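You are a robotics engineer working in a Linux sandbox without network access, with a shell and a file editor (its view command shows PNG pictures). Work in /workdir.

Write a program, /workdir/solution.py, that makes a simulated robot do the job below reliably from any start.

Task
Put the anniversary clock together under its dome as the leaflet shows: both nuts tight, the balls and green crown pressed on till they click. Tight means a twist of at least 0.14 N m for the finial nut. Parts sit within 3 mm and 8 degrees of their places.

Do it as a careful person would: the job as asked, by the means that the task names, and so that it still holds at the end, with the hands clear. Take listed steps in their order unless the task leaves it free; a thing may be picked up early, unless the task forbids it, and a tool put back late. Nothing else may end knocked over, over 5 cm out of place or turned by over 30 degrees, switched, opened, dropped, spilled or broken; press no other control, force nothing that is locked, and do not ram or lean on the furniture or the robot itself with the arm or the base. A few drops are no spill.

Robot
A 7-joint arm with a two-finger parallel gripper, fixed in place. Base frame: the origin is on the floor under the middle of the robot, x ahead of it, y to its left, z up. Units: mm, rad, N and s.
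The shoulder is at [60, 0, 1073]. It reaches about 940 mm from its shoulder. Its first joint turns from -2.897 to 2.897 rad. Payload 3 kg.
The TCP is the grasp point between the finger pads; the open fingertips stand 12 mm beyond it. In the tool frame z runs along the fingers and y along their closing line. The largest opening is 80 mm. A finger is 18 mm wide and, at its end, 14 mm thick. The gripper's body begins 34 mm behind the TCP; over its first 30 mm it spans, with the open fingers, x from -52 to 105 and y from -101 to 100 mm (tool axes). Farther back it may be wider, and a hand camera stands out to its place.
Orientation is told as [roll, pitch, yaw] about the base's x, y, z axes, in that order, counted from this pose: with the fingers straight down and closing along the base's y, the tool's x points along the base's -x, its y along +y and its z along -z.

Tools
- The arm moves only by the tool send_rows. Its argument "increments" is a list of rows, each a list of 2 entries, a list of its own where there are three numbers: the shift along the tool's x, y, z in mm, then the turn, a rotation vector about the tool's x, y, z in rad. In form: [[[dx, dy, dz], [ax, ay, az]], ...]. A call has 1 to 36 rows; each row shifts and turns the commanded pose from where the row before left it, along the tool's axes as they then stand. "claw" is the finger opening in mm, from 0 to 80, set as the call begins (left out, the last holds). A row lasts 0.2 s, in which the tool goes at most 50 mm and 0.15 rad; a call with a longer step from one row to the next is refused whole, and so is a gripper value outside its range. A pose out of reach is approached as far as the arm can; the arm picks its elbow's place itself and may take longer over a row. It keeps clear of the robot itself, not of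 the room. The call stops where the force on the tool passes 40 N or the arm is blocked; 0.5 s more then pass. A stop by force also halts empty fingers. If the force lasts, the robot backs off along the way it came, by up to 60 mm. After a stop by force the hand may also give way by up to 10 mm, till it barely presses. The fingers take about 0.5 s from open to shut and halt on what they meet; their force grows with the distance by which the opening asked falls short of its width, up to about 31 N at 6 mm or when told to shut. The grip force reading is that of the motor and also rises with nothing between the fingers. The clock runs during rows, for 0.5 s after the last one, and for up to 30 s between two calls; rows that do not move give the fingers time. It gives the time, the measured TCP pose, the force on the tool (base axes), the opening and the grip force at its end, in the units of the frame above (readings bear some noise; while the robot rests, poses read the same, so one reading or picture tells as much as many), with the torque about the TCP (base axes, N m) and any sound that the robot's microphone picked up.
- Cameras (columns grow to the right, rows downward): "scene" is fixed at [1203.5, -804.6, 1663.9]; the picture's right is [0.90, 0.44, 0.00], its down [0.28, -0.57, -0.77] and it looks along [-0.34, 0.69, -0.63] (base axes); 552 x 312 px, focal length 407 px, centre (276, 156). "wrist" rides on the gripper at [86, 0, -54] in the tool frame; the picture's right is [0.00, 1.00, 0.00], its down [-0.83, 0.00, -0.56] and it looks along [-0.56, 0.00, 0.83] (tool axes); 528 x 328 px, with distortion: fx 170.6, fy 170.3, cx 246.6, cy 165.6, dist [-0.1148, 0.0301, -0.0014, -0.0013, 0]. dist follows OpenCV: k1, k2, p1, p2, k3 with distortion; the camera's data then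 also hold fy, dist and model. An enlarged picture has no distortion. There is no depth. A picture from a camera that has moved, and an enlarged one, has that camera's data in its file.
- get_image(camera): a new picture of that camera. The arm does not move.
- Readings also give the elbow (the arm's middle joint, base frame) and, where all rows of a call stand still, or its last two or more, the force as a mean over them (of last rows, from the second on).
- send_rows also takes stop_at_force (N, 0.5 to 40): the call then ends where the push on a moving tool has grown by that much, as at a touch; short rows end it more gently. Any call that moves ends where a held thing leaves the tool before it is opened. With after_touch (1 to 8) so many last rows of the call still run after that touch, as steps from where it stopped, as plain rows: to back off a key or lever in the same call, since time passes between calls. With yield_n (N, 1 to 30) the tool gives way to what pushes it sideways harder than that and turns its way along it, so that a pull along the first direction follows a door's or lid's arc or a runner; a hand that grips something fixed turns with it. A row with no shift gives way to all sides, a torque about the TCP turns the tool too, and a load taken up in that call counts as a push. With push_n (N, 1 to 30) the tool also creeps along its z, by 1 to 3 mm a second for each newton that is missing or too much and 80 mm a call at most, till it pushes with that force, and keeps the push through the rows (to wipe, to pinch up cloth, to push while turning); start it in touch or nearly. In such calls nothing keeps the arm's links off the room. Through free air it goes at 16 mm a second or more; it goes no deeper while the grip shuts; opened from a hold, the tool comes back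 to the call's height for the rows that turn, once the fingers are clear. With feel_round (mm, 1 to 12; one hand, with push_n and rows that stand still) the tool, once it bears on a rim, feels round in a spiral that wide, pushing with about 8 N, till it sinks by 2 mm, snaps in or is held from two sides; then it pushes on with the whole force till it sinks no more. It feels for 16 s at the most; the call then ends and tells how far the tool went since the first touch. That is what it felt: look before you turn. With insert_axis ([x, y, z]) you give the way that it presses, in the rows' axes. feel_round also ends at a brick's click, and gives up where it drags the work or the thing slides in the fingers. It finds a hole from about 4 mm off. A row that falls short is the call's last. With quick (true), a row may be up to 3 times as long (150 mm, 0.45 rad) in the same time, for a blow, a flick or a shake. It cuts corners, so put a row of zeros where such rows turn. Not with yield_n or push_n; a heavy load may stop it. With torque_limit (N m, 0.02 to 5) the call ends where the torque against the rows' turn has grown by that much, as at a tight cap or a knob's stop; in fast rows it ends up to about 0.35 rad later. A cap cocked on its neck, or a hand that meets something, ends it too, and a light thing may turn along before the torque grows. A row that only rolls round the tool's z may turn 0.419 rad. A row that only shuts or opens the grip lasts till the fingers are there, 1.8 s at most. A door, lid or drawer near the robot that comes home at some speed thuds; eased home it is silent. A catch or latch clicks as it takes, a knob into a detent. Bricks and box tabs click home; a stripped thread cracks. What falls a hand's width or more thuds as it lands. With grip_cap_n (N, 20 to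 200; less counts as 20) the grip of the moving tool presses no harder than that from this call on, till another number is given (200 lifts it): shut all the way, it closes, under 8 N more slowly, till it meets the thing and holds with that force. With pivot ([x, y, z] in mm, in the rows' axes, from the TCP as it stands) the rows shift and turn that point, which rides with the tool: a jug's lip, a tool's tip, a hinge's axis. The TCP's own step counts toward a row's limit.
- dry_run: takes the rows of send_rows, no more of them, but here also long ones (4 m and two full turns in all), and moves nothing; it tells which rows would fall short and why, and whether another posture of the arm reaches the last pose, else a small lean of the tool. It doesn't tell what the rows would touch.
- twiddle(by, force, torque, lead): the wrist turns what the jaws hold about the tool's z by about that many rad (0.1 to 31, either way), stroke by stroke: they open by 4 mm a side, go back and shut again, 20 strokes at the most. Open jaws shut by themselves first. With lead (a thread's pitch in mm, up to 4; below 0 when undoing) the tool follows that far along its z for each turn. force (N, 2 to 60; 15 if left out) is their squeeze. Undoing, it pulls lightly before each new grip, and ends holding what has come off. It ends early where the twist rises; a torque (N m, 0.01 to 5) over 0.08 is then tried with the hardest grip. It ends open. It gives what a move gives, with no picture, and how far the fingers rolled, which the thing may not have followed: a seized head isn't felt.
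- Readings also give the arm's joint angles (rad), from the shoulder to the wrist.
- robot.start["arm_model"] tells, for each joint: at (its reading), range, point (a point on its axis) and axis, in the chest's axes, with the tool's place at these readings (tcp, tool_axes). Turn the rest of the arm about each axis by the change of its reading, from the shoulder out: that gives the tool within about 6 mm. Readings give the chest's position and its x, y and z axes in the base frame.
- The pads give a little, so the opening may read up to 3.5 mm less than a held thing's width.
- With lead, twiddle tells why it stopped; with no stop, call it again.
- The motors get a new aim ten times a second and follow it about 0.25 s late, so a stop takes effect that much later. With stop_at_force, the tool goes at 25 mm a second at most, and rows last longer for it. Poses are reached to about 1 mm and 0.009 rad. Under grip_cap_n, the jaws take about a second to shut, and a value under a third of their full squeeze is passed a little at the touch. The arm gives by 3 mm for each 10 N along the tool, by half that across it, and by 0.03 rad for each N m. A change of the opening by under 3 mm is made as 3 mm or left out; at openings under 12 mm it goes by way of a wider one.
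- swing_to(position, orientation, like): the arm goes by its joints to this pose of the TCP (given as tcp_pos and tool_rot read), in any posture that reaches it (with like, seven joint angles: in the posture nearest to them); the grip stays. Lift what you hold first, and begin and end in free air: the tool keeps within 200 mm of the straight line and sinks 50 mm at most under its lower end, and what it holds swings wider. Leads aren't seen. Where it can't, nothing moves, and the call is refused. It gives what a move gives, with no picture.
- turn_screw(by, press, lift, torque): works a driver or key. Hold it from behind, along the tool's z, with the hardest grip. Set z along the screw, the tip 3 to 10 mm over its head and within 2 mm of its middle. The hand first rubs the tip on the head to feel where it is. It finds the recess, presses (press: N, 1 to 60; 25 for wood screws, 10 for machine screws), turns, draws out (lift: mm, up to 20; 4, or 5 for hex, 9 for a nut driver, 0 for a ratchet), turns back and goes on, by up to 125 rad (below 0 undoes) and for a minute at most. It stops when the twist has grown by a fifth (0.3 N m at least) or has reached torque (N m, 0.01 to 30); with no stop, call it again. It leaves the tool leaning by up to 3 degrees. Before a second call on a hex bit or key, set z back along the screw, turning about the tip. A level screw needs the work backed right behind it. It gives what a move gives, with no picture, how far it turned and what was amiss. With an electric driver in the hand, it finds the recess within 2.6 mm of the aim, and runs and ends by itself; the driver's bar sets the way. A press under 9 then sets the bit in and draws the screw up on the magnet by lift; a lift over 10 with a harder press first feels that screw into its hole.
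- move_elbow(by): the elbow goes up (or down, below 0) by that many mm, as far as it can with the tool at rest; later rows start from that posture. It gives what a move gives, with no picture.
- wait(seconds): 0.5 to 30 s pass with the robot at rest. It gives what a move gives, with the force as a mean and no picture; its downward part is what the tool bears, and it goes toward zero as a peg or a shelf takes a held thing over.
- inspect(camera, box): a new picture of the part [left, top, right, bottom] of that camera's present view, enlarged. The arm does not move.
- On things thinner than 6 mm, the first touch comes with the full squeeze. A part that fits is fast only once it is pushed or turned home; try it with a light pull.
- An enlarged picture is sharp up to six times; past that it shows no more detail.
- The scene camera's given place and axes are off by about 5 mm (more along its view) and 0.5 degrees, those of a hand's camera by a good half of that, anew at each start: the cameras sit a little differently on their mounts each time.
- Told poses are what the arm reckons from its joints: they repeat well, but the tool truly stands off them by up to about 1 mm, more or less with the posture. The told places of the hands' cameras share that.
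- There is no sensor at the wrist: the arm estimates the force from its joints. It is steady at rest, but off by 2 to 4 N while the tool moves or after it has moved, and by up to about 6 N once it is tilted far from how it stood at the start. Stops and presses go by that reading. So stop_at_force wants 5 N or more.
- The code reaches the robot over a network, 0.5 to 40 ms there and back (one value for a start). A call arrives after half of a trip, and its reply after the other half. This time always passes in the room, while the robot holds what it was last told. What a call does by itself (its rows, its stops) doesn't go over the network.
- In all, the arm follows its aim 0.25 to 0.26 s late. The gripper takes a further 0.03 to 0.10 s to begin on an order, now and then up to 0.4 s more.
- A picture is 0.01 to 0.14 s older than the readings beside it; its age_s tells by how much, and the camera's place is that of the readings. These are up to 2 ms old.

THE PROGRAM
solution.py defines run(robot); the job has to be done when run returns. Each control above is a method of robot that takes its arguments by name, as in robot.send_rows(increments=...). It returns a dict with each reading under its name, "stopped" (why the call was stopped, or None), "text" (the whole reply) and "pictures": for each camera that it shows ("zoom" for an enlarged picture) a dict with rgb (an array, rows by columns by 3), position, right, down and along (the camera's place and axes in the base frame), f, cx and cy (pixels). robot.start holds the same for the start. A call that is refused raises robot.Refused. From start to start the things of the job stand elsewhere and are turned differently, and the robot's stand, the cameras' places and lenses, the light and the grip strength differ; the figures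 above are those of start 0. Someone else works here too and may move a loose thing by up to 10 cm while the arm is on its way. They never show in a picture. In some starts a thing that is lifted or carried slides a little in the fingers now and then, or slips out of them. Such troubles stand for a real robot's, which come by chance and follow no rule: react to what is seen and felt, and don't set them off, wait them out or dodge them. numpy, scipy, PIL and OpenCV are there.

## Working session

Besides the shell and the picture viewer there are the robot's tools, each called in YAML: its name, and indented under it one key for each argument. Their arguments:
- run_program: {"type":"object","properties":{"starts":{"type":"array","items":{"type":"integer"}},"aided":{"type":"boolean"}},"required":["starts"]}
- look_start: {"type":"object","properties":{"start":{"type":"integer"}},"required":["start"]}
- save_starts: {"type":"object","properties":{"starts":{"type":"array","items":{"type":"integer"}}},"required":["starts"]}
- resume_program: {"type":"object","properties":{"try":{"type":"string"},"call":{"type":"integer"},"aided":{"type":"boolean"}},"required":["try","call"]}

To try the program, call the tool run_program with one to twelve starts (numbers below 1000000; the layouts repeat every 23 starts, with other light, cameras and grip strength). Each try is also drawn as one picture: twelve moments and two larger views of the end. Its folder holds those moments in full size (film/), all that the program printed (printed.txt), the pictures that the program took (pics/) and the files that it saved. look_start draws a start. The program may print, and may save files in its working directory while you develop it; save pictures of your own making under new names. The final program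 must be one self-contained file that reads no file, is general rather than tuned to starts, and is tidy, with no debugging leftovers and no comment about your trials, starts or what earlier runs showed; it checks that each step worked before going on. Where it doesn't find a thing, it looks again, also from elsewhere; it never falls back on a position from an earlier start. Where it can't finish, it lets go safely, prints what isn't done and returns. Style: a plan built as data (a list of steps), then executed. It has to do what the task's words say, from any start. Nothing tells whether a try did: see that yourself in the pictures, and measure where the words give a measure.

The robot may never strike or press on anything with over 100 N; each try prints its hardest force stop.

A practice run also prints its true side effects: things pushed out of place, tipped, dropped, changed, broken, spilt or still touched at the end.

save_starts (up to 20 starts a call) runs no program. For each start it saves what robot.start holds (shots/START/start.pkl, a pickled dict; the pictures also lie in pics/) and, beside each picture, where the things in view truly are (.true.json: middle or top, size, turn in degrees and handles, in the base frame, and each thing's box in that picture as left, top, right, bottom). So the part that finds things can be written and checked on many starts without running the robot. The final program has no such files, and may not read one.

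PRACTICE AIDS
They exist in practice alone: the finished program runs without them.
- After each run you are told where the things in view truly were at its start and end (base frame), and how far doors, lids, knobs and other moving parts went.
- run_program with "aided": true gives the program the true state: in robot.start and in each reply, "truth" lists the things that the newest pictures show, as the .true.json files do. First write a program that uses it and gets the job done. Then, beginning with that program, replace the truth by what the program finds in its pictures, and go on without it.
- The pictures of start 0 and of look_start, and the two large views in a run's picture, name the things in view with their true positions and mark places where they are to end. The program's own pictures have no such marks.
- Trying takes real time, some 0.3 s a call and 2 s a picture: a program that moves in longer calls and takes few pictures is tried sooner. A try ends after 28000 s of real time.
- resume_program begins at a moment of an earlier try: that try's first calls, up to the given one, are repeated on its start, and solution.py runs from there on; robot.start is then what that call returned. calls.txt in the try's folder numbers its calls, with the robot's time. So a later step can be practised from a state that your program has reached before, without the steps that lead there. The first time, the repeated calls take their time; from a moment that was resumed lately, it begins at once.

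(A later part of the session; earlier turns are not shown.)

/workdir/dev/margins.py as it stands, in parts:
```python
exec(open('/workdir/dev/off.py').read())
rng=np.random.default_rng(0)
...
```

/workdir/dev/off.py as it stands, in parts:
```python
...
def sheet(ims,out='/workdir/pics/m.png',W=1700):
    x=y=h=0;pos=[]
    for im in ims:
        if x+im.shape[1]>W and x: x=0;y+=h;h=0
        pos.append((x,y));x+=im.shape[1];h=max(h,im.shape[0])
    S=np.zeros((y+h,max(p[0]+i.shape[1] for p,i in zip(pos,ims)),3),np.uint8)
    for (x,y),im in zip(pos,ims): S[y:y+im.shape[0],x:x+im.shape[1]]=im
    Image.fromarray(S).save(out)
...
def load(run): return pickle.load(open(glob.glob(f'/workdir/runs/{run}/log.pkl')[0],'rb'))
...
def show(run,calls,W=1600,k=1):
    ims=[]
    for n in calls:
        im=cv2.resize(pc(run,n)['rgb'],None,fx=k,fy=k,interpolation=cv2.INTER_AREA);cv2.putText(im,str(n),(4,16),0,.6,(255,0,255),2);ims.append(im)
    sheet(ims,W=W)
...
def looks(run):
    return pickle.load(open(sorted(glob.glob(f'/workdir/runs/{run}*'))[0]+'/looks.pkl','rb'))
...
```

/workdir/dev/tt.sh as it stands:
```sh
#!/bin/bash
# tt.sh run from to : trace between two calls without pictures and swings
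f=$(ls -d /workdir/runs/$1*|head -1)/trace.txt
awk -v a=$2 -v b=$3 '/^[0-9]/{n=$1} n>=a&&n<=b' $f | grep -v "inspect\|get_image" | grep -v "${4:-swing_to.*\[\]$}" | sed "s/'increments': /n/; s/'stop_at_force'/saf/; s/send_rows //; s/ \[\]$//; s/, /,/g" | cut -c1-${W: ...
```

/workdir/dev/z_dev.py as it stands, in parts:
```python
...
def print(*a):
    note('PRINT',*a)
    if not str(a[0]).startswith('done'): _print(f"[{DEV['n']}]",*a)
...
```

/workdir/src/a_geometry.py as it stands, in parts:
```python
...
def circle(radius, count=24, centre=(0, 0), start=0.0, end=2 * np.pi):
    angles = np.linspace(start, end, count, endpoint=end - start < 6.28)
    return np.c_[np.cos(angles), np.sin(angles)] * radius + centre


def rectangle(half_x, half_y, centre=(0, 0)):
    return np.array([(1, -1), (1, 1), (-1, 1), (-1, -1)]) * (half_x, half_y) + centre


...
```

```bash
cd /workdir; cat /tmp/margins.txt; W=230 dev/tt.sh 050_start92 870 945
```

```text
22 049_start91 41 pendulum [728. 398. 768.] 777 ['d0.1', 'd0.1', 'd0.1', 'd0.1']
22 049_start91 806 nut [ 849. -101.  749.] 796 ['d2.3', 'd2.3', 'd2.3', 'd2.3']
22 049_start91 965 movement [830. 221. 781.] 802 ['d0.4', 'd0.4', 'd0.4', 'd0.4']
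22 049_start91 1027 dome [977.  63. 860.] 919 ['d1.4', 'd1.2', 'd1.1', 'd1.2']
18 049_start87 533 platform [ 491. -689.  751.] 813 ['d1.2', 'd1.2', 'd1.2', 'd1.2']
18 049_start87 571 nut [ 391. -732.  749.] 803 ['a2.6', 'd2.6', 'd2.2', 'd2.7']
18 049_start87 824 dome [733.   1. 860.] 673 ['d0.3', 'd0.3', 'd0.3', 'd0.3']
15 049_start84 167 ball [565. 602. 749.] 786 ['d0.6', 'd0.7', 'd0.8', 'd0.7']
15 049_start84 167 ball [425. 700. 749.] 790 ['d0.5', 'd0.5', 'd0.5', 'd0.5']
15 049_start84 954 foot [478. 735. 745.] 845 ['d1.8', 'd1.8', 'd1.8', 'd1.8']
15 049_start84 954 foot [558. 673. 745.] 838 ['d1.8', 'd1.8', 'd1.8', 'd1.8']
15 049_start84 1183 platform [659. 100. 746.] 608 ['d0.7', 'd0.7', 'd0.4', 'd0.4']
15 049_start84 1404 crown [612. 555. 747.] 783 ['a2.2', 'a2.2', 'd3.5', 'a2.2']
15 049_start84 1461 dome [ 534. -198.  860.] 514 ['d0.0', 'd0.0', 'd0.0', 'd0.0']
14 049_start83 47 pendulum [628. 369. 768.] 678 ['d0.1', 'd0.1', 'd0.1', 'd0.1']
14 049_start83 85 ball [473. 563. 749.] 698 ['d0.4', 'd0.4', 'd0.4', 'd0.4']
14 049_start83 363 foot [422. 623. 745.] 720 ['d1.5', 'd1.5', 'd1.5', 'd1.5']
14 049_start83 686 movement [570. 423. 780.] 663 ['d0.1', 'd0.1', 'd0.1', 'd0.1']
14 049_start83 751 dome [908. 153. 859.] 862 ['d0.6', 'd0.6', 'd0.6', 'd0.6']
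13 049_start82 611 nut [ 436. -721.  749.] 813 ['a2.6', 'a2.6', 'a2.6', 'a2.6']
13 049_start82 611 nut [ 469. -656.  749.] 773 ['d1.4', 'd1.3', 'd1.3', 'd1.3']
13 049_start82 871 dome [ 741. -617.  859.] 919 ['d1.4', 'd1.2', 'd1.0', 'd1.2']
9 047_start78 84 ball [586. 604. 749.] 801 ['d0.4', 'd0.4', 'd0.4', 'd0.4']
9 047_start78 491 platform [721. 401. 746.] 773 ['d0.8', 'd0.8', 'd0.8', 'd0.9']
9 047_start78 689 crown [634. 506. 747.] 765 ['d2.4', 'd2.4', 'a2.1', 'd2.4']
9 047_start78 723 dome [897. 319. 860.] 896 ['d0.9', 'd0.9', 'd0.9', 'd0.9']
8 047_start77 87 ball [ 51. 762. 749.] 762 ['d0.5', 'd0.5', 'd0.5', 'd0.5']
8 047_start77 87 ball [252. 646. 749.] 674 ['d0.4', 'd0.4', 'd0.4', 'd0.4']
8 047_start77 325 foot [301. 608. 745.] 655 ['d1.4', 'd1.4', 'd1.4', 'd1.4']
8 047_start77 405 pillar [381. 579. 770.] 662 ['d0.1', 'd0.1', 'd0.1', 'd0.1']
8 047_start77 651 crown [150. 791. 747.] 796 ['d1.8', 'd1.6', 'd1.5', 'd1.6']
8 047_start77 684 dome [646. 286. 859.] 652 ['d0.1', 'd0.1', 'd0.1', 'd0.1']
6 047_start75 149 ball [247. 782. 749.] 804 ['d0.5', 'd0.5', 'd0.5', 'd0.5']
6 047_start75 1000 movement [608. 480. 781.] 729 ['d0.1', 'd0.1', 'd0.1', 'd0.1']
6 047_start75 1066 dome [659. 266. 861.] 655 ['d0.0', 'd0.0', 'd0.0', 'd0.0']
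5 047_start74 1119 crown [667. 476. 747.] 771 ['d2.9', 'd2.8', 'd2.7', 'd2.8']
5 047_start74 1165 dome [ 567. -254.  860.] 567 ['d0.0', 'd0.0', 'd0.0', 'd0.0']
1 047_start70 79 pendulum [298. 643. 768.] 686 ['d0.1', 'd0.1', 'd0.1', 'd0.1']
1 047_start70 437 pillar [139. 609. 770.] 615 ['d0.0', 'd0.0', 'd0.0', 'd0.0']
1 047_start70 763 crown [210. 683. 747.] 700 ['d1.9', 'd1.9', 'd1.8', 'd1.9']
1 047_start70 795 dome [555. 616. 859.] 790 ['d0.3', 'd0.3', 'd0.3', 'd0.3']
0 047_start69 122 pendulum [676. 453. 768.] 765 ['d0.1', 'd0.1', 'd0.1', 'd0.1']
0 047_start69 637 platform [ 907. -205.  746.] 871 ['a3.3', 'a3.2', 'a3.0', 'a3.2']
0 047_start69 902 dome [585. 525. 859.] 742 ['d0.2', 'd0.2', 'd0.2', 'd0.2']
10 046_start79 40 pendulum [261. 816. 768.] 841 ['d0.9', 'd0.6', 'd0.5', 'd0.6']
10 046_start79 73 ball [164. 764. 760.] 771 ['d0.7', 'd0.7', 'd0.7', 'd0.7']
10 046_start79 294 foot [470. 700. 745.] 811 ['d1.8', 'd1.8', 'd1.8', 'd1.8']
10 046_start79 578 movement [410. 780. 780.] 855 ['d1.0', 'd0.9', 'd0.9', 'd0.9']
10 046_start79 644 dome [798. 372. 859.] 826 ['d0.3', 'd0.3', 'd0.3', 'd0.3']
7 046_start76 113 ball [209. 758. 761.] 772 ['d0.6', 'd0.6', 'd0.7', 'd0.6']
7 046_start76 1057 foot [315. 796. 747.] 836 ['d1.8', 'd1.8', 'd1.8', 'd1.8']
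7 046_start76 1449 dome [720. 425. 860.] 785 ['d0.2', 'd0.2', 'd0.2', 'd0.2']
4 046_start73 96 pendulum [472. 720. 768.] 830 ['d0.5', 'd0.4', 'd0.4', 'd0.4']
4 046_start73 135 ball [591. 600. 749.] 802 ['d0.3', 'd0.3', 'd0.3', 'd0.3']
4 046_start73 879 dome [908. 278. 859.] 893 ['d1.0', 'd1.0', 'd1.0', 'd1.0']
3 046_start72 330 foot [356. 777. 745.] 831 ['d1.8', 'd1.8', 'd1.8', 'd1.8']
3 046_start72 330 foot [426. 717. 745.] 805 ['d1.8', 'd1.8', 'd1.8', 'd1.8']
3 046_start72 526 nut [691. 440. 749.] 769 ['d1.4', 'd1.4', 'd1.4', 'd1.4']
3 046_start72 731 dome [822. 237. 859.] 798 ['d0.3', 'd0.3', 'd0.3', 'd0.3']
2 046_start71 74 ball [568. 472. 749.] 693 ['d0.4', 'd0.4', 'd0.4', 'd0.4']
2 046_start71 661 foot [587. 421. 746.] 675 ['d1.4', 'd1.4', 'd1.4', 'd1.4']
2 046_start71 978 movement [752. 313. 781.] 760 ['d3.0', 'd1.0', 'd0.2', 'd0.3']
2 046_start71 1053 dome [858. 106. 859.] 805 ['d0.3', 'd0.3', 'd0.3', 'd0.3']
21 044_start44 76 ball [656. 383. 750.] 709 ['d0.4', 'd0.4', 'd0.4', 'd0.4']
21 044_start44 485 foot [639. 446. 746.] 731 ['d1.5', 'd1.5', 'd1.5', 'd1.5']
21 044_start44 659 platform [820. 209. 747.] 788 ['d0.8', 'd0.6', 'd0.5', 'd0.6']
21 044_start44 735 nut [905. 245. 750.] 880 ['F5.3', 'a4.6', 'a3.8', 'a4.5']
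21 044_start44 735 nut [859.  91. 750.] 805 ['d2.3', 'd2.3', 'd2.4', 'd2.4']
21 044_start44 940 dome [ 895. -141.  860.] 847 ['d0.7', 'd0.7', 'd0.6', 'd0.7']
16 043_start16 79 ball [283. 727. 749.] 760 ['d0.5', 'd0.5', 'd0.5', 'd0.5']
16 043_start16 387 pillar [263. 779. 770.] 806 ['d0.5', 'd0.5', 'd0.5', 'd0.5']
16 043_start16 477 nut [669. 516. 748.] 798 ['a3.0', 'd2.7', 'd2.0', 'd2.6']
16 043_start16 631 crown [369. 742. 747.] 803 ['a2.3', 'a2.2', 'a2.3', 'a2.3']
16 043_start16 692 dome [801. 313. 859.] 804 ['d0.3', 'd0.3', 'd0.3', 'd0.3']
20 042_start43 449 platform [762. 330. 746.] 776 ['d0.3', 'd0.3', 'd0.3', 'd0.3']
20 042_start43 671 dome [896. 174. 859.] 854 ['d0.7', 'd0.7', 'd0.7', 'd0.7']
19 042_start19 41 pendulum [370. 687. 769.] 754 ['d0.1', 'd0.1', 'd0.1', 'd0.1']
19 042_start19 374 pillar [580. 524. 771.] 738 ['d0.1', 'd0.1', 'd0.1', 'd0.1']
19 042_start19 374 pillar [635. 442. 771.] 725 ['d0.1', 'd0.1', 'd0.1', 'd0.1']
19 042_start19 486 nut [714. 418. 750.] 776 ['d2.4', 'd2.4', 'd2.3', 'd2.3']
19 042_start19 658 dome [703.  82. 860.] 648 ['d0.1', 'd0.1', 'd0.1', 'd0.1']
17 042_start17 128 ball [303. 772. 750.] 809 ['d0.5', 'd0.5', 'd0.5', 'd0.5']
17 042_start17 766 dome [728. 284. 860.] 726 ['d0.3', 'd0.3', 'd0.3', 'd0.3']
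12 042_start12 70 ball [722. 361. 750.] 755 ['d0.4', 'd0.4', 'd0.4', 'd0.4']
12 042_start12 70 ball [562. 532. 750.] 732 ['d0.4', 'd0.4', 'd0.4', 'd0.4']
12 042_start12 371 pillar [847. 194. 771.] 810 ['d0.5', 'd0.5', 'd0.5', 'd0.5']
12 042_start12 472 nut [ 802. -184.  749.] 765 ['d1.5', 'd1.5', 'd1.5', 'd1.5']
12 042_start12 573 movement [812. 276. 782.] 801 ['d0.4', 'd0.3', 'd0.3', 'd0.3']
12 042_start12 635 dome [968.  37. 860.] 909 ['d1.0', 'd1.0', 'd1.0', 'd1.0']
11 041_start11 681 dome [706. 138. 859.] 661 ['d0.0', 'd0.0', 'd0.0', 'd0.0']
layouts [0, 1, 2, 3, 4, 5, 6, 7, 8, 9, 10, 11, 12, 13, 14, 15, 16, 17, 18, 19, 20, 21, 22]
   # update crown 2 True [0.03,0.37] [150.75,646.94,749.04] 
   # update dome 1 True [0.83] [258.22,498.87,738.3] ERR [-0.8,0.9,-1.6] tilt 0/0 yaw -135/67.0
   # move crown 0.1s None
   # move crown 0.6s ('cost',2.1,'slide',0.0,'open',31,31,'take z',[0.25,0.07,-0.97],'put z',[0.22,-0.14,-0.97],'in tool',[-6.5,0.2,5.4])
871 {n2,'claw': 31.0} -> 1548.7 [151.2,672.4,840.8] [0.002,-0.298,-1.203] F[0.5,4.2,-0.7] w31.0
   # update crown 1 False [0.12] [150.75,646.94,749.04] 
   # update crown 2 True [0.04,0.38] [153.71,647.78,749.11] 
885 {n3} -> 1572.5 [152.1,647.9,779.9] [0.002,0.26,-2.888] F[1.8,1.0,0.4] w31.0
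886 {n10,saf: 8.0} -> 1575.0 [158.1,648.9,755.7] [0.002,0.26,-2.888] F[0.9,1.0,1.0] w31.0
887 {n2,'claw': 0.0} -> 1576.2 [158.1,648.9,755.6] [0.002,0.26,-2.888] F[1.0,1.0,1.0] w0.0
888 {n2,'claw': 31.0} -> 1577.3 [158.1,648.9,755.7] [0.002,0.26,-2.888] F[0.9,1.0,1.0] w31.0
889 {n5} -> 1578.8 [140.5,643.7,823.2] [0.002,0.26,-2.888] F[1.9,1.0,-0.2] w31.0
   # PRINT trouble (press the crown onto the movement): the fingers did not get hold of the crown
   # STATE 889
   # update base 2 True [0.7,0.69] [721.18,269.05,739.74] ERR [0.2,-0.9,-0.8] tilt 0/0 yaw 120/120.0
   # update crown 2 True [0.03,0.39] [156.02,648.8,748.94] 
   # update dome 1 True [0.81] [258.01,498.37,738.09] ERR [-1.0,0.4,-1.8] tilt 0/0 yaw -135/67.0
   # move crown 0.1s None
   # move crown 0.5s ('cost',2.15,'slide',0.0,'open',31,31,'take z',[0.25,0.07,-0.97],'put z',[0.26,-0.01,-0.97],'in tool',[6.5,-0.2,5.4])
905 {n2,'claw': 31.0} -> 1606.2 [160.2,675.2,841.2] [-0.002,-0.301,-1.213] F[-0.6,2.7,-0.7] w31.0
   # update crown 1 False [0.18] [156.02,648.8,748.94] 
   # update crown 2 True [0.03,0.34] [157.26,650.12,748.72] 
923 {n3} -> 1643.3 [155.6,650.4,780.3] [0.004,-0.262,0.264] F[-0.6,2.2,0.1] w31.0
924 {n10,saf: 8.0} -> 1645.8 [161.8,650.6,755.1] [0.002,-0.262,0.264] F[0.0,2.0,-0.4] w31.0
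925 {n2,'claw': 0.0} -> 1646.9 [161.8,650.6,755.1] [0.002,-0.262,0.264] F[-0.1,2.0,-0.4] w0.0
926 {n2,'claw': 31.0} -> 1648.0 [161.8,650.6,755.1] [0.002,-0.262,0.264] F[0.0,2.0,-0.4] w31.0
927 {n5} -> 1649.6 [144.9,645.6,822.3] [0.002,-0.262,0.264] F[0.5,2.8,-2.4] w31.0
   # PRINT trouble (press the crown onto the movement): the fingers did not get hold of the crown
   # STATE 927
   # update base 2 True [0.7,0.71] [721.0,268.82,739.66] ERR [-0.0,-1.2,-0.8] tilt 0/0 yaw 120/120.0
   # update crown 2 False [0.33,0.06] [157.26,650.12,748.72] 
   # update dome 1 True [0.83] [258.63,498.84,738.02] ERR [-0.4,0.8,-1.8] tilt 0/0 yaw -135/67.0
   # PRINT trouble (press the crown onto the movement): the crown is not where it was
   # STATE 942
943 {n2,'claw': 80.0} -> 1675.9 [160.8,685.6,837.8] [0.002,0.302,1.927] F[0.2,2.6,0.7] w79.9
```

```bash
cd /workdir && grep -n "crown\|thud\|=====" runs/050_start92/trace.txt | head -60 | cut -c1-220
```

```text
1:   # ===== find the parts
61:   #    crown [625.2, 360.91, 747.33]
68:   # ===== make room round the base
121:   # update crown 2 True [0.73, 0.82] [612.18, 366.7, 749.2] ERR [0.6, -0.0, -0.7] tilt 97/97 yaw 158/-22.0
124:   # move crown 0.6s ('cost', 2.17, 'slide', 0.0, 'open', 32, 32, 'take z', [0.0, 0.0, -1.0], 'put z', [0.0, 0.0, -1.0], 'in tool', [6.9, 0.6, 7.1])
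130:   # update crown 1 True [0.82] [611.68, 366.85, 749.22] ERR [0.0, -0.0, -0.7] tilt 97/97 yaw 158/-22.0
146:105 send_rows {'increments': 2, 'claw': 32.0} -> 136.9 [153.0, 645.1, 754.0] [0.0, 0.002, 0.641] F[0.8, -0.6, 1.3] w32.0 ['heard: thud, thud']
150:   # ===== put the pendulum on the centre pin
214:   # ===== press ball 1 onto the pendulum
277:   # ===== press ball 2 onto the pendulum
349:   # ===== press ball 3 onto the pendulum
435:   # ===== press ball 4 onto the pendulum
527:   # ===== square the pendulum
564:   # ===== put foot 1 on its rod
620:   # ===== put foot 2 on its rod
675:   # ===== put pillar 1 on its rod
746:   # ===== put pillar 2 on its rod
796:   # ===== lay the platform on the pillars
882:   # ===== screw nut 1 tight
979:   # ===== screw nut 2 tight
1127:   # ===== stand the movement on the platform
1171:   # ===== press the crown onto the movement
1187:   # update crown 2 True [0.03, 0.37] [150.75, 646.94, 749.04] 
1189:   # move crown 0.1s None
1190:   # move crown 0.6s ('cost', 2.1, 'slide', 0.0, 'open', 31, 31, 'take z', [0.25, 0.07, -0.97], 'put z', [0.22, -0.14, -0.97], 'in tool', [-6.5, 0.2, 5.4])
1196:   # update crown 1 False [0.12] [150.75, 646.94, 749.04] 
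1203:   # update crown 2 True [0.04, 0.38] [153.71, 647.78, 749.11] 
1212:   # PRINT trouble (press the crown onto the movement): the fingers did not get hold of the crown
1230:   # update crown 2 True [0.03, 0.39] [156.02, 648.8, 748.94] 
1232:   # move crown 0.1s None
1233:   # move crown 0.5s ('cost', 2.15, 'slide', 0.0, 'open', 31, 31, 'take z', [0.25, 0.07, -0.97], 'put z', [0.26, -0.01, -0.97], 'in tool', [6.5, -0.2, 5.4])
1240:   # update crown 1 False [0.18] [156.02, 648.8, 748.94] 
1249:   # update crown 2 True [0.03, 0.34] [157.26, 650.12, 748.72] 
1259:   # PRINT trouble (press the crown onto the movement): the fingers did not get hold of the crown
1277:   # update crown 2 False [0.33, 0.06] [157.26, 650.12, 748.72] 
1279:   # PRINT trouble (press the crown onto the movement): the crown is not where it was
1374:   # PRINT trouble (press the crown onto the movement): the crown can't be found
1469:   # PRINT trouble (press the crown onto the movement): the crown can't be found
1564:   # PRINT trouble (press the crown onto the movement): the crown can't be found
1659:   # PRINT trouble (press the crown onto the movement): the crown can't be found
1754:   # PRINT trouble (press the crown onto the movement): the crown can't be found
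1849:   # PRINT trouble (press the crown onto the movement): the crown can't be found
1944:   # PRINT trouble (press the crown onto the movement): the crown can't be found
2039:   # PRINT trouble (press the crown onto the movement): the crown can't be found
2134:   # PRINT trouble (press the crown onto the movement): the crown can't be found
2135:   # end press the crown onto the movement False 488s real 63s cpu
2139:   # PRINT not done: press the crown onto the movement; set the dome over the clock; look the clock over; stand clear
```

View /workdir/runs/050_start92/film.png

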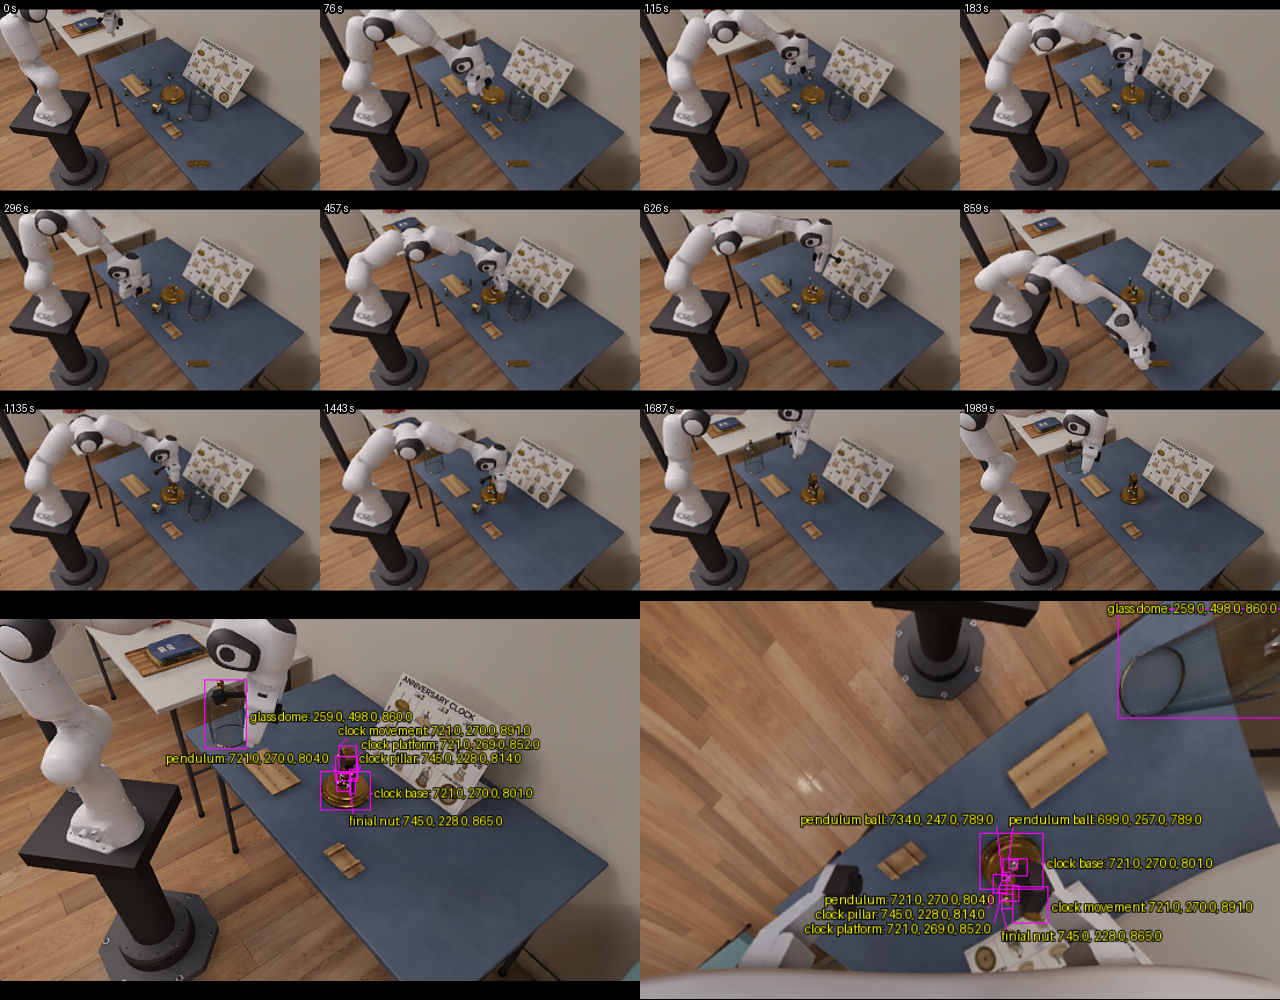

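```bash
cd /workdir && cat > /tmp/a2.py <<'EOF'
exec(open('/workdir/dev/off.py').read())
ims=[]
for d in sorted(glob.glob('/workdir/runs/0[45]*/states.pkl')):
    run=d.split('/')[-2]
    SS=pickle.load(open(d,'rb'))
    S=[S for S in SS.values() if len(S['bare'])]
    if not S: continue
    B=S[0]['bare'];im=np.full((190,150,3),255,np.uint8)
    f=lambda p:(int((p[0]+250)/10),int((1000-p[1])/10))
    cv2.polylines(im,[cv2.convexHull(np.int32([f(p) for p in B]))],True,(255,0,0),1)
    for p in B: cv2.circle(im,f(p),1,(0,0,200),-1)
    for t in S[0]['things']: cv2.circle(im,f(t['pose'][:3,3]),1,(0,160,0),-1)
    cv2.putText(im,run.replace('start',''),(2,185),0,.4,(0,0,0),1);cv2.rectangle(im,(0,0),(149,189),(150,150,150));ims.append(im)
sheet(ims,W=1800)
EOF
OMP_NUM_THREADS=1 python3 /tmp/a2.py; grep -n "thud" runs/041_start6/trace.txt | cut -c1-200; grep -n "crown" runs/041_start6/trace.txt | head -12| cut -c1-200
```

```text
895:618 swing_to {} -> 1160.0 [159.5, 457.9, 823.2] [0.003, -0.122, -2.245] F[-0.2, -0.8, -0.5] w31.0 ['heard: thud']
64:   #    crown [156.13, 454.24, 746.55]
585:   # update crown 2 True [0.72, 0.7] [148.6, 443.37, 748.45] ERR [0.3, -0.5, -1.5] tilt 97/97 yaw -129/51.0
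592:   # update crown 1 True [0.68] [148.66, 443.22, 748.44] ERR [0.3, -0.7, -1.5] tilt 97/97 yaw -129/51.0
880:   # ===== press the crown onto the movement
892:   # update crown 2 True [0.74, 0.76] [148.45, 443.44, 748.45] ERR [0.1, -0.5, -1.5] tilt 97/97 yaw -129/51.0
893:   # move crown 1.0s ('cost', 1.72, 'slide', 0, 'open', 31, 31, 'take z', [-0.08, -0.1, -0.99], 'put z', [0.94, 0.34, -0.0], 'in tool', [-9.0, 0.0, 7.0])
897:   # update crown 1 False [0.02] [148.45, 443.44, 748.45] ERR [271.1, 226.5, 729.5] tilt 97/143 yaw -129/62.0
902:   # update crown 2 False [0.01, 0.02] [148.45, 443.44, 748.45] ERR [372.1, 352.5, 738.5] tilt 97/97 yaw -129/-6.0
903:   # PRINT trouble (press the crown onto the movement): the crown is not where it was
1022:   # PRINT trouble (press the crown onto the movement): the crown can't be found
1141:   # PRINT trouble (press the crown onto the movement): the crown can't be found
1260:   # PRINT trouble (press the crown onto the movement): the crown can't be found
```

View /workdir/pics/m.png

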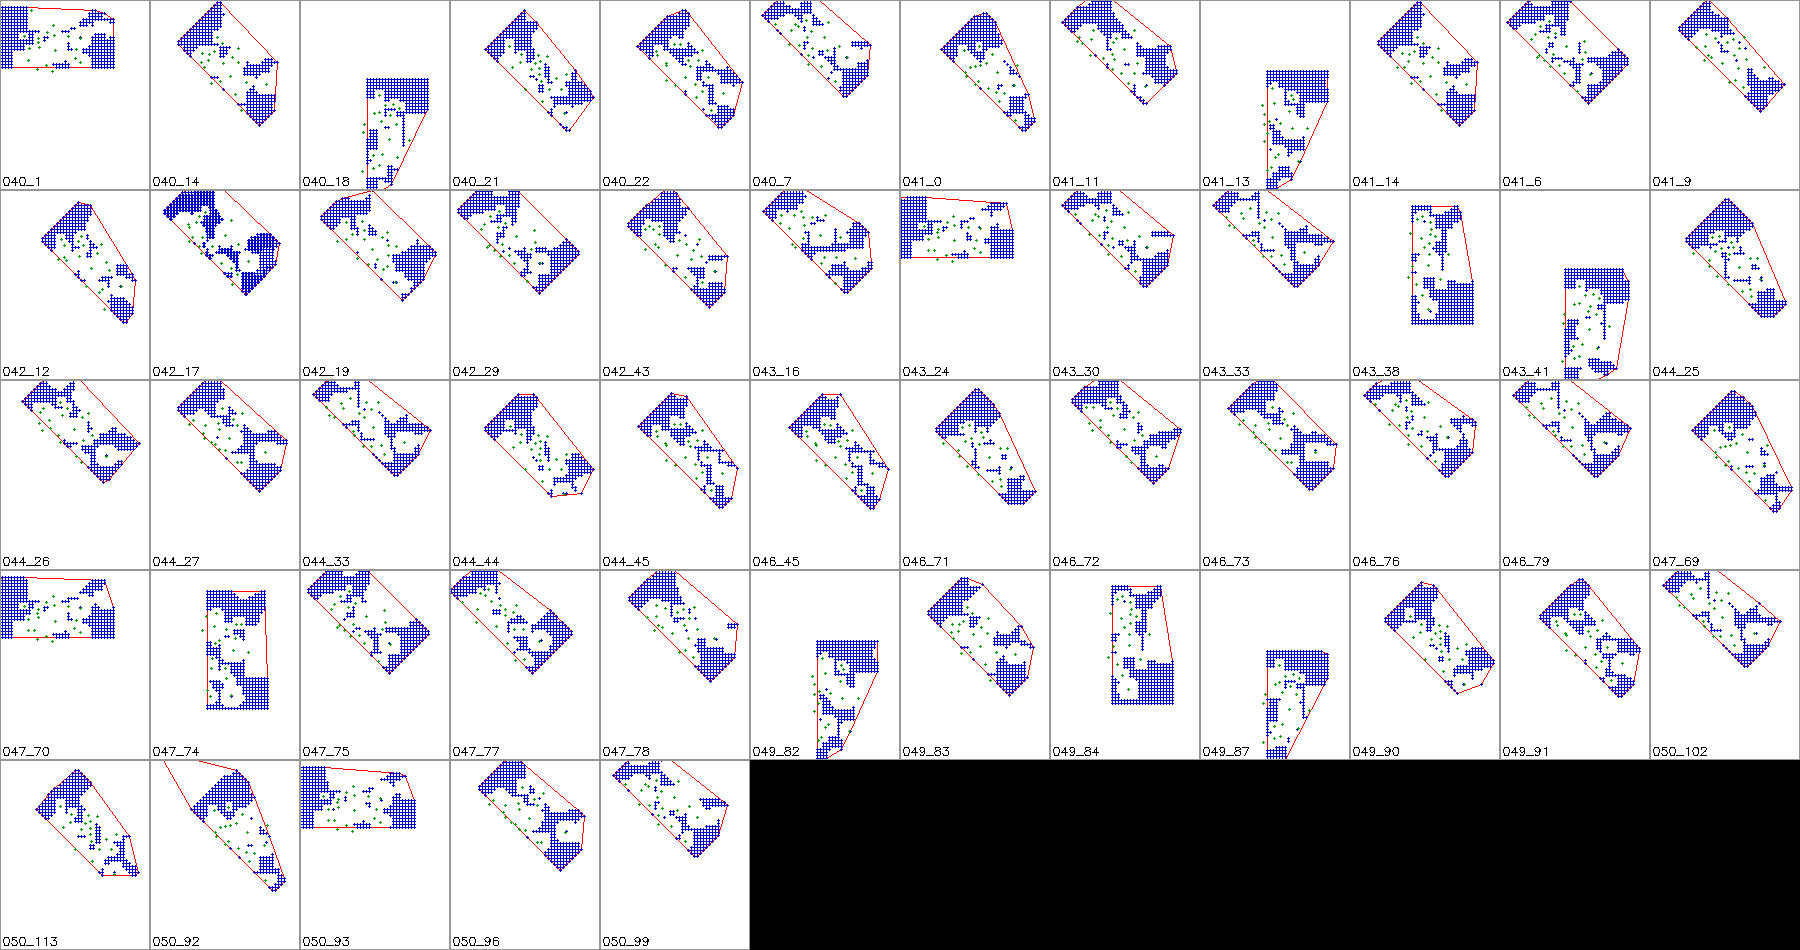

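```bash
cd /workdir && W=230 dev/tt.sh 050_start102 665 745 | head -50; cat > /tmp/a3.py <<'EOF'
exec(open('/workdir/dev/off.py').read())
L=[l for l in looks('050_start102') if l['kind']=='movement' and l['call']>690]
print([l['call'] for l in L]);print([t for t in L[0]['truth'] if 'movement' in t['name']])
show('050_start102',[l['call'] for l in L[:6]],W=1600)
EOF
OMP_NUM_THREADS=1 python3 /tmp/a3.py
```

```text
   # update base 2 True [0.74,0.73] [476.2,518.69,738.96] ERR [0.2,-0.3,-1.5] tilt 0/0 yaw 46/-134.0
   # update movement 2 True [0.5,0.51] [411.11,780.0,739.1] ERR [-0.2,0.4,-0.8] tilt 0/0 yaw -145/36.0
   # update leaflet 2 True [0.92,0.99] [534.8,766.39,738.83] 
   # move movement 0.1s ('cost',0.95,'slide',0,'open',47,47,'take z',[0.41,0.29,-0.87],'put z',[0.35,0.36,-0.87],'in tool',[-27.0,0.0,50.3])
673 {n2,'claw': 47.0} -> 1402.5 [390.3,765.2,909.2] [-0.002,0.302,-2.517] F[-0.3,-1.7,1.4] w47.3
   # update movement 1 True [0.5] [411.19,779.42,739.17] ERR [-0.1,-0.2,-0.7] tilt 0/0 yaw -144/36.0
   # update leaflet 1 True [0.98] [534.6,767.3,738.85] 
677 {n3} -> 1405.1 [399.3,771.3,818.2] [-0.002,0.522,-2.518] F[-1.5,-2.6,0.2] w47.3
678 {n10,saf: 8.0} -> 1407.7 [409.9,777.9,796.3] [0.0,0.523,-2.519] F[-1.7,-2.6,2.0] w47.3
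679 {n2,'claw': 0.0} -> 1408.8 [409.7,777.9,796.3] [0.0,0.524,-2.517] F[-2.5,-2.6,1.9] w33.1
680 {n5} -> 1410.3 [409.7,778.4,846.3] [0.0,0.522,-2.518] F[-1.2,-1.9,-2.8] w33.1
   # held movement [0.49] in tool [-25.82,0.21,50.82] [0.5,-0.0,-0.87] ERR [-0.3,-0.3,-0.8] tilt 0/0 yaw -144/36.0
   # move movement 0.0s ('cost',0.65,'slide',0,'open',32.8,47,'take z',[0.4,0.29,-0.87],'put z',[0.35,0.36,-0.87],'in tool',[-25.8,0.2,50.8])
682 swing_to {} -> 1411.8 [412.7,782.7,943.9] [-0.012,0.543,-2.522] F[-0.7,-1.7,3.7] w0.0 ['stopped: the held thing left the tool; the commanded pose is now the measured one']
   # PRINT trouble (stand the movement on the platform): the arm was stopped on its way (the held thing left the tool; the commanded pose is now the measured one)
   # STATE 682
683 {n2,'claw': 80.0} -> 1414.0 [412.6,784.4,946.1] [-0.014,0.543,-2.522] F[-0.5,-2.8,0.5] w79.9
   # update base 2 True [0.73,0.73] [476.07,519.09,739.32] ERR [0.1,0.1,-1.2] tilt 0/0 yaw 46/-134.0
   # update movement 2 False [0.3,0.22] [336.47,813.52,739.13] ERR [-1.1,-14.7,10.2] tilt 0/83 yaw 60/-77.0
   # update leaflet 1 True [0.94] [535.81,766.61,740.7] 
   # PRINT trouble (stand the movement on the platform): the movement is not where it was
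   # STATE 734
735 {n2,'claw': 80.0} -> 1454.1 [317.4,796.0,908.9] [0.002,0.3,-2.423] F[-1.0,-3.3,-1.0] w79.9
[731, 734, 783, 786, 836, 839, 1045, 1050, 1329, 1334]
[{'name': 'clock movement', 'centre': [338.0, 828.0, 770.0], 'size': [64.0, 33.0, 82.0], 'yaw': -77.0, 'tilt': 83, 'foot_top_z': [732.0, 809.0]}]
```

View /workdir/pics/m.png

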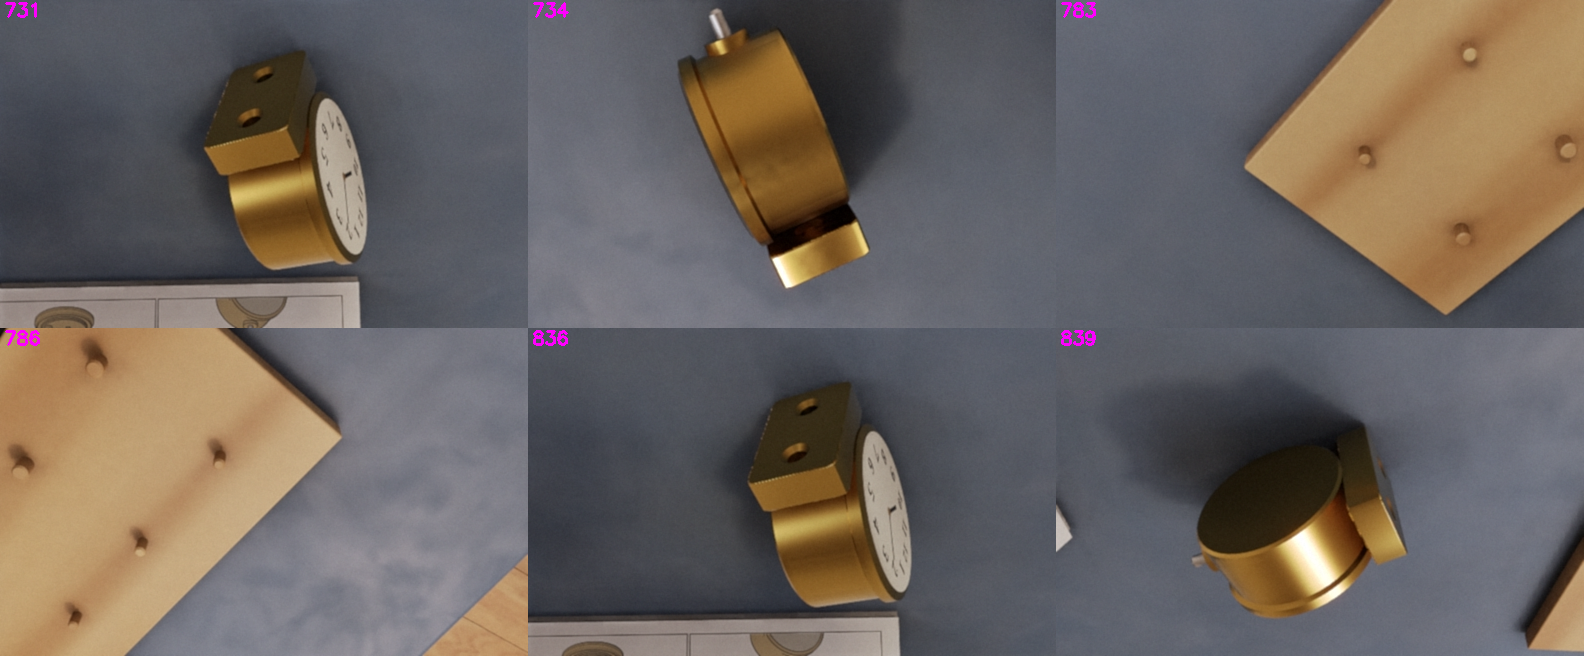

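```bash
cd /workdir && for s in 96 102 99; do echo "=== $s"; grep "twiddle\|wrench\|update base 2\|height nut\|PRINT trouble\|insert -> True nut" runs/050_start$s/trace.txt | awk '/insert -> True nut/{f=1} f' | head -32 | sed "s/{'by': [0-9]*, 'force': 15, 'torque': 0.2, 'lead': 1.0}//; s/, /,/g" | cut -c1-210; done
```

```text
=== 96
   # insert -> True nut [0.25,0.25,1.36]
   # update base 2 True [0.74,0.76] [549.65,413.78,739.93] ERR [-0.4,0.8,-0.6] tilt 0/0 yaw 132/-48.0
   # height nut 0.0 ERR [-0.5,0.4,-0.1] tilt 0/0 yaw -48/109.0
640 twiddle  -> 919.5 [517.4,450.4,864.7] [0.0,0.009,-1.459] F[0.3,-0.1,-1.3] w28.4 ['fingers rolled: 20.246','strokes: 7']
641 twiddle  -> 994.7 [519.9,446.9,862.5] [-0.002,-0.003,1.654] F[0.9,-1.0,-0.5] w0.0 ['fingers rolled: 12.566','strokes: 5','stopped: the grip shut on nothing']
   # update base 2 True [0.56,0.37] [555.56,424.34,739.52] ERR [1.6,-2.7,-1.0] tilt 0/0 yaw 129/-53.0
   # update base 2 True [0.77,0.78] [553.24,426.95,739.56] ERR [-0.8,-0.0,-0.9] tilt 0/0 yaw 127/-53.0
   # height nut -0.5 ERR [-0.6,0.3,-1.4] tilt 0/0 yaw -53/-23.0
   # wrench False nutyaw -85.0 baseyaw -53.0
   # PRINT trouble (screw nut 1 tight): the nut is not tight
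   # update base 2 True [0.77,0.75] [552.94,427.17,739.46] ERR [-1.1,0.2,-1.0] tilt 0/0 yaw 127/-53.0
   # height nut 1.0 ERR [-0.8,0.6,-0.5] tilt 0/0 yaw -53/-85.0
691 twiddle  -> 1076.4 [524.4,465.7,863.9] [0.0,0.0,0.515] F[-0.4,-0.1,-1.3] w29.3 ['fingers rolled: 3.211','strokes: 4','stopped: the twist at the wrist rose to the torque asked for']
692 twiddle  -> 1087.5 [524.6,465.7,863.8] [0.0,0.0,0.461] F[0.6,0.3,-1.4] w28.4 ['fingers rolled: 0.035','strokes: 2','stopped: the twist at the wrist rose to the torque asked for']
   # update base 2 True [0.75,0.77] [553.13,427.5,739.72] ERR [-0.9,0.5,-0.8] tilt 0/0 yaw 127/-53.0
   # height nut -0.5 ERR [-0.5,1.0,-0.3] tilt 0/0 yaw -53/96.0
   # wrench True nutyaw 86.0 baseyaw -53.0
   # update base 2 True [0.77,0.74] [552.97,427.36,739.53] ERR [-1.0,0.4,-1.0] tilt 0/0 yaw 126/-53.0
   # insert -> True nut [-0.03,-0.01,2.03]
   # update base 2 True [0.74,0.75] [552.8,427.02,739.36] ERR [-1.2,0.0,-1.1] tilt 0/0 yaw 126/-54.0
   # height nut -1.0 ERR [-0.7,0.4,-0.6] tilt 0/0 yaw 126/-54.0
766 twiddle  -> 1238.4 [581.7,387.9,864.6] [0.002,0.005,-1.562] F[0.0,0.4,0.2] w29.6 ['fingers rolled: 20.246','strokes: 7']
767 twiddle  -> 1297.5 [581.8,388.1,862.5] [0.002,-0.002,-1.571] F[-0.1,-0.2,-2.1] w30.2 ['fingers rolled: 15.708','strokes: 6']
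768 twiddle  -> 1320.6 [581.9,387.6,862.6] [0.0,-0.005,0.091] F[-0.2,0.0,0.2] w29.3 ['fingers rolled: 2.059','strokes: 3','stopped: the twist at the wrist rose to the torque asked for']
   # update base 2 True [0.74,0.75] [553.22,426.2,739.24] ERR [-0.8,0.2,-1.3] tilt 0/0 yaw 126/-54.0
   # update base 2 True [0.75,0.74] [553.37,426.11,739.31] ERR [-0.6,0.1,-1.2] tilt 0/0 yaw 126/-54.0
   # height nut -1.0 ERR [-0.7,0.1,-0.3] tilt 0/0 yaw 126/-63.0
   # wrench True nutyaw -72.0 baseyaw -54.0
   # update base 2 True [0.75,0.77] [553.48,426.19,739.5] ERR [-0.5,0.2,-1.0] tilt 0/0 yaw 126/-54.0
   # update base 2 True [0.7,0.71] [553.57,426.03,739.96] ERR [-0.4,0.0,-0.5] tilt 0/0 yaw 126/-54.0
   # update base 2 True [0.71,0.72] [553.21,426.07,739.58] ERR [-0.8,0.1,-0.9] tilt 0/0 yaw 126/-54.0
=== 102
   # insert -> True nut [-0.27,0.18,1.42]
   # update base 2 True [0.74,0.76] [479.44,523.46,738.81] ERR [-0.6,-0.5,-1.7] tilt 0/0 yaw 47/-133.0
   # height nut 1.0 ERR [-0.2,0.2,-1.2] tilt 0/0 yaw -13/168.0
515 twiddle  -> 787.9 [447.0,488.2,868.0] [-0.007,0.009,-1.455] F[-0.2,-2.2,0.2] w28.3 ['fingers rolled: 17.453','strokes: 7']
516 twiddle  -> 856.0 [446.2,488.0,865.5] [-0.007,0.018,-1.481] F[-1.1,-2.9,-0.8] w28.3 ['fingers rolled: 18.85','strokes: 7']
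517 twiddle  -> 885.7 [446.4,487.4,865.3] [0.008,-0.002,0.815] F[-0.4,-1.1,0.6] w28.1 ['fingers rolled: 1.641','strokes: 4','stopped: the twist at the wrist rose to the torque asked for']
   # update base 2 True [0.74,0.76] [478.86,522.31,739.08] ERR [-0.1,-0.7,-1.4] tilt 0/0 yaw 47/-133.0
   # height nut -1.5 ERR [-1.0,0.3,-1.1] tilt 0/0 yaw -13/159.0
   # wrench False nutyaw 124.0 baseyaw -133.0
   # PRINT trouble (screw nut 1 tight): the nut is not tight
   # update base 2 True [0.75,0.75] [478.7,522.03,738.85] ERR [-0.3,0.0,-1.7] tilt 0/0 yaw 47/-133.0
   # height nut -0.5 ERR [-0.1,-0.1,-1.4] tilt 0/0 yaw -13/124.0
557 twiddle  -> 994.5 [445.0,485.9,863.4] [-0.009,-0.005,-1.539] F[0.1,-1.2,0.9] w28.1 ['fingers rolled: 14.329','strokes: 7']
558 twiddle  -> 1015.8 [445.0,486.1,863.1] [0.007,0.003,1.703] F[-0.5,-1.8,0.2] w29.5 ['fingers rolled: 0.803','strokes: 2','stopped: the twist at the wrist rose to the torque asked for']
559 twiddle  -> 1079.3 [444.4,485.7,863.2] [-0.003,0.003,-1.415] F[-0.1,-1.4,-0.3] w28.3 ['fingers rolled: 15.725','strokes: 8']
560 twiddle  -> 1104.7 [444.5,485.3,863.4] [-0.002,0.004,-0.59] F[-0.5,-1.2,1.0] w28.1 ['fingers rolled: 2.443','strokes: 3','stopped: the twist at the wrist rose to the torque asked for']
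   # update base 2 True [0.72,0.76] [477.17,519.67,739.29] ERR [0.2,-0.3,-1.2] tilt 0/0 yaw 46/-134.0
   # height nut 0.0 ERR [-0.1,0.1,-1.4] tilt 0/0 yaw -14/124.0
   # wrench True nutyaw 92.0 baseyaw -134.0
   # update base 2 True [0.75,0.76] [475.78,518.92,739.01] ERR [-0.2,-0.1,-1.5] tilt 0/0 yaw 46/-134.0
   # insert -> True nut [-0.06,0.01,0.57]
   # update base 2 True [0.72,0.71] [475.89,518.53,739.51] ERR [-0.1,-0.5,-1.0] tilt 0/0 yaw 46/-134.0
   # height nut 0.0 ERR [-0.6,-1.1,-0.5] tilt 0/0 yaw -29/150.0
632 twiddle  -> 1264.8 [509.4,553.6,866.6] [-0.005,-0.005,-1.127] F[0.0,-2.9,-0.4] w29.3 ['fingers rolled: 20.246','strokes: 7']
633 twiddle  -> 1332.2 [509.5,554.3,863.5] [-0.017,-0.008,-1.132] F[0.5,-1.3,0.7] w30.0 ['fingers rolled: 18.85','strokes: 7']
634 twiddle  -> 1355.6 [509.5,553.5,863.0] [0.002,0.021,0.538] F[-0.4,-1.1,-0.6] w29.3 ['fingers rolled: 2.478','strokes: 3','stopped: the twist at the wrist rose to the torque asked for']
   # update base 2 True [0.69,0.75] [475.84,518.87,739.32] ERR [-0.2,-0.1,-1.2] tilt 0/0 yaw 46/-134.0
   # height nut -1.5 ERR [-0.8,-0.6,-1.4] tilt 0/0 yaw -29/145.0
   # wrench True nutyaw 135.0 baseyaw -134.0
   # update base 2 True [0.74,0.73] [476.2,518.69,738.96] ERR [0.2,-0.3,-1.5] tilt 0/0 yaw 46/-134.0
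   # PRINT trouble (stand the movement on the platform): the arm was stopped on its way (the held thing left the tool; the commanded pose is now the measured one)
   # update base 2 True [0.73,0.73] [476.07,519.09,739.32] ERR [0.1,0.1,-1.2] tilt 0/0 yaw 46/-134.0
=== 99
   # insert -> True nut [0.1,0.13,0.5]
   # update base 2 True [0.73,0.78] [492.28,612.13,739.75] ERR [0.3,0.1,-0.7] tilt 0/0 yaw 43/-137.0
   # height nut 0.5 ERR [1.0,-0.4,-0.2] tilt 0/0 yaw -17/163.0
807 twiddle  -> 1238.8 [456.8,579.7,867.4] [0.005,0.01,-1.099] F[-0.3,-0.8,-0.2] w29.2 ['fingers rolled: 20.42','strokes: 8']
808 twiddle  -> 1313.0 [457.2,579.3,865.9] [0.016,-0.005,0.695] F[-0.3,1.6,0.0] w29.2 ['fingers rolled: 17.82','strokes: 8','stopped: the twist at the wrist rose to the torque asked for']
   # update base 2 True [0.75,0.76] [492.2,612.02,739.72] ERR [0.2,0.0,-0.8] tilt 0/0 yaw 43/-137.0
   # height nut -1.0 ERR [-0.0,0.4,-1.1] tilt 0/0 yaw -17/156.0
   # wrench True nutyaw 133.0 baseyaw -137.0
   # update base 2 True [0.76,0.77] [492.16,611.72,739.23] ERR [1.2,-0.3,-1.3] tilt 0/0 yaw 43/-137.0
   # insert -> True nut [-0.11,-0.61,-0.57]
   # update base 2 True [0.74,0.73] [492.39,611.73,739.25] ERR [0.4,-0.3,-1.2] tilt 0/0 yaw 42/-137.0
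   # height nut -0.5 ERR [0.8,0.1,-0.7] tilt 0/0 yaw 12/170.0
905 twiddle  -> 1503.6 [527.6,644.4,864.2] [0.005,-0.005,-0.918] F[0.2,-0.9,-0.5] w29.2 ['fingers rolled: 18.151','strokes: 7']
906 twiddle  -> 1570.6 [527.7,644.2,862.7] [0.002,-0.006,-0.925] F[-0.5,-0.2,-1.3] w30.0 ['fingers rolled: 18.85','strokes: 7']
907 twiddle  -> 1613.2 [527.6,644.5,862.8] [0.0,0.0,1.629] F[-0.8,-0.5,0.0] w28.5 ['fingers rolled: 3.787','strokes: 6','stopped: the twist at the wrist rose to the torque asked for']
   # update base 2 True [0.72,0.73] [492.45,612.18,739.24] ERR [0.5,0.2,-1.3] tilt 0/0 yaw 43/-137.0
   # height nut 0.0 ERR [0.8,-0.4,-0.6] tilt 0/0 yaw 13/164.0
   # wrench True nutyaw 156.0 baseyaw -137.0
   # update base 2 True [0.73,0.76] [492.54,612.13,739.36] ERR [0.5,0.1,-1.1] tilt 0/0 yaw 42/-137.0
   # update base 2 True [0.73,0.7] [492.51,612.15,739.46] ERR [0.5,0.2,-1.0] tilt 0/0 yaw 42/-137.0
   # update base 2 True [0.73,0.71] [492.16,611.98,739.96] ERR [0.2,-0.0,-0.5] tilt 0/0 yaw 42/-137.0
```

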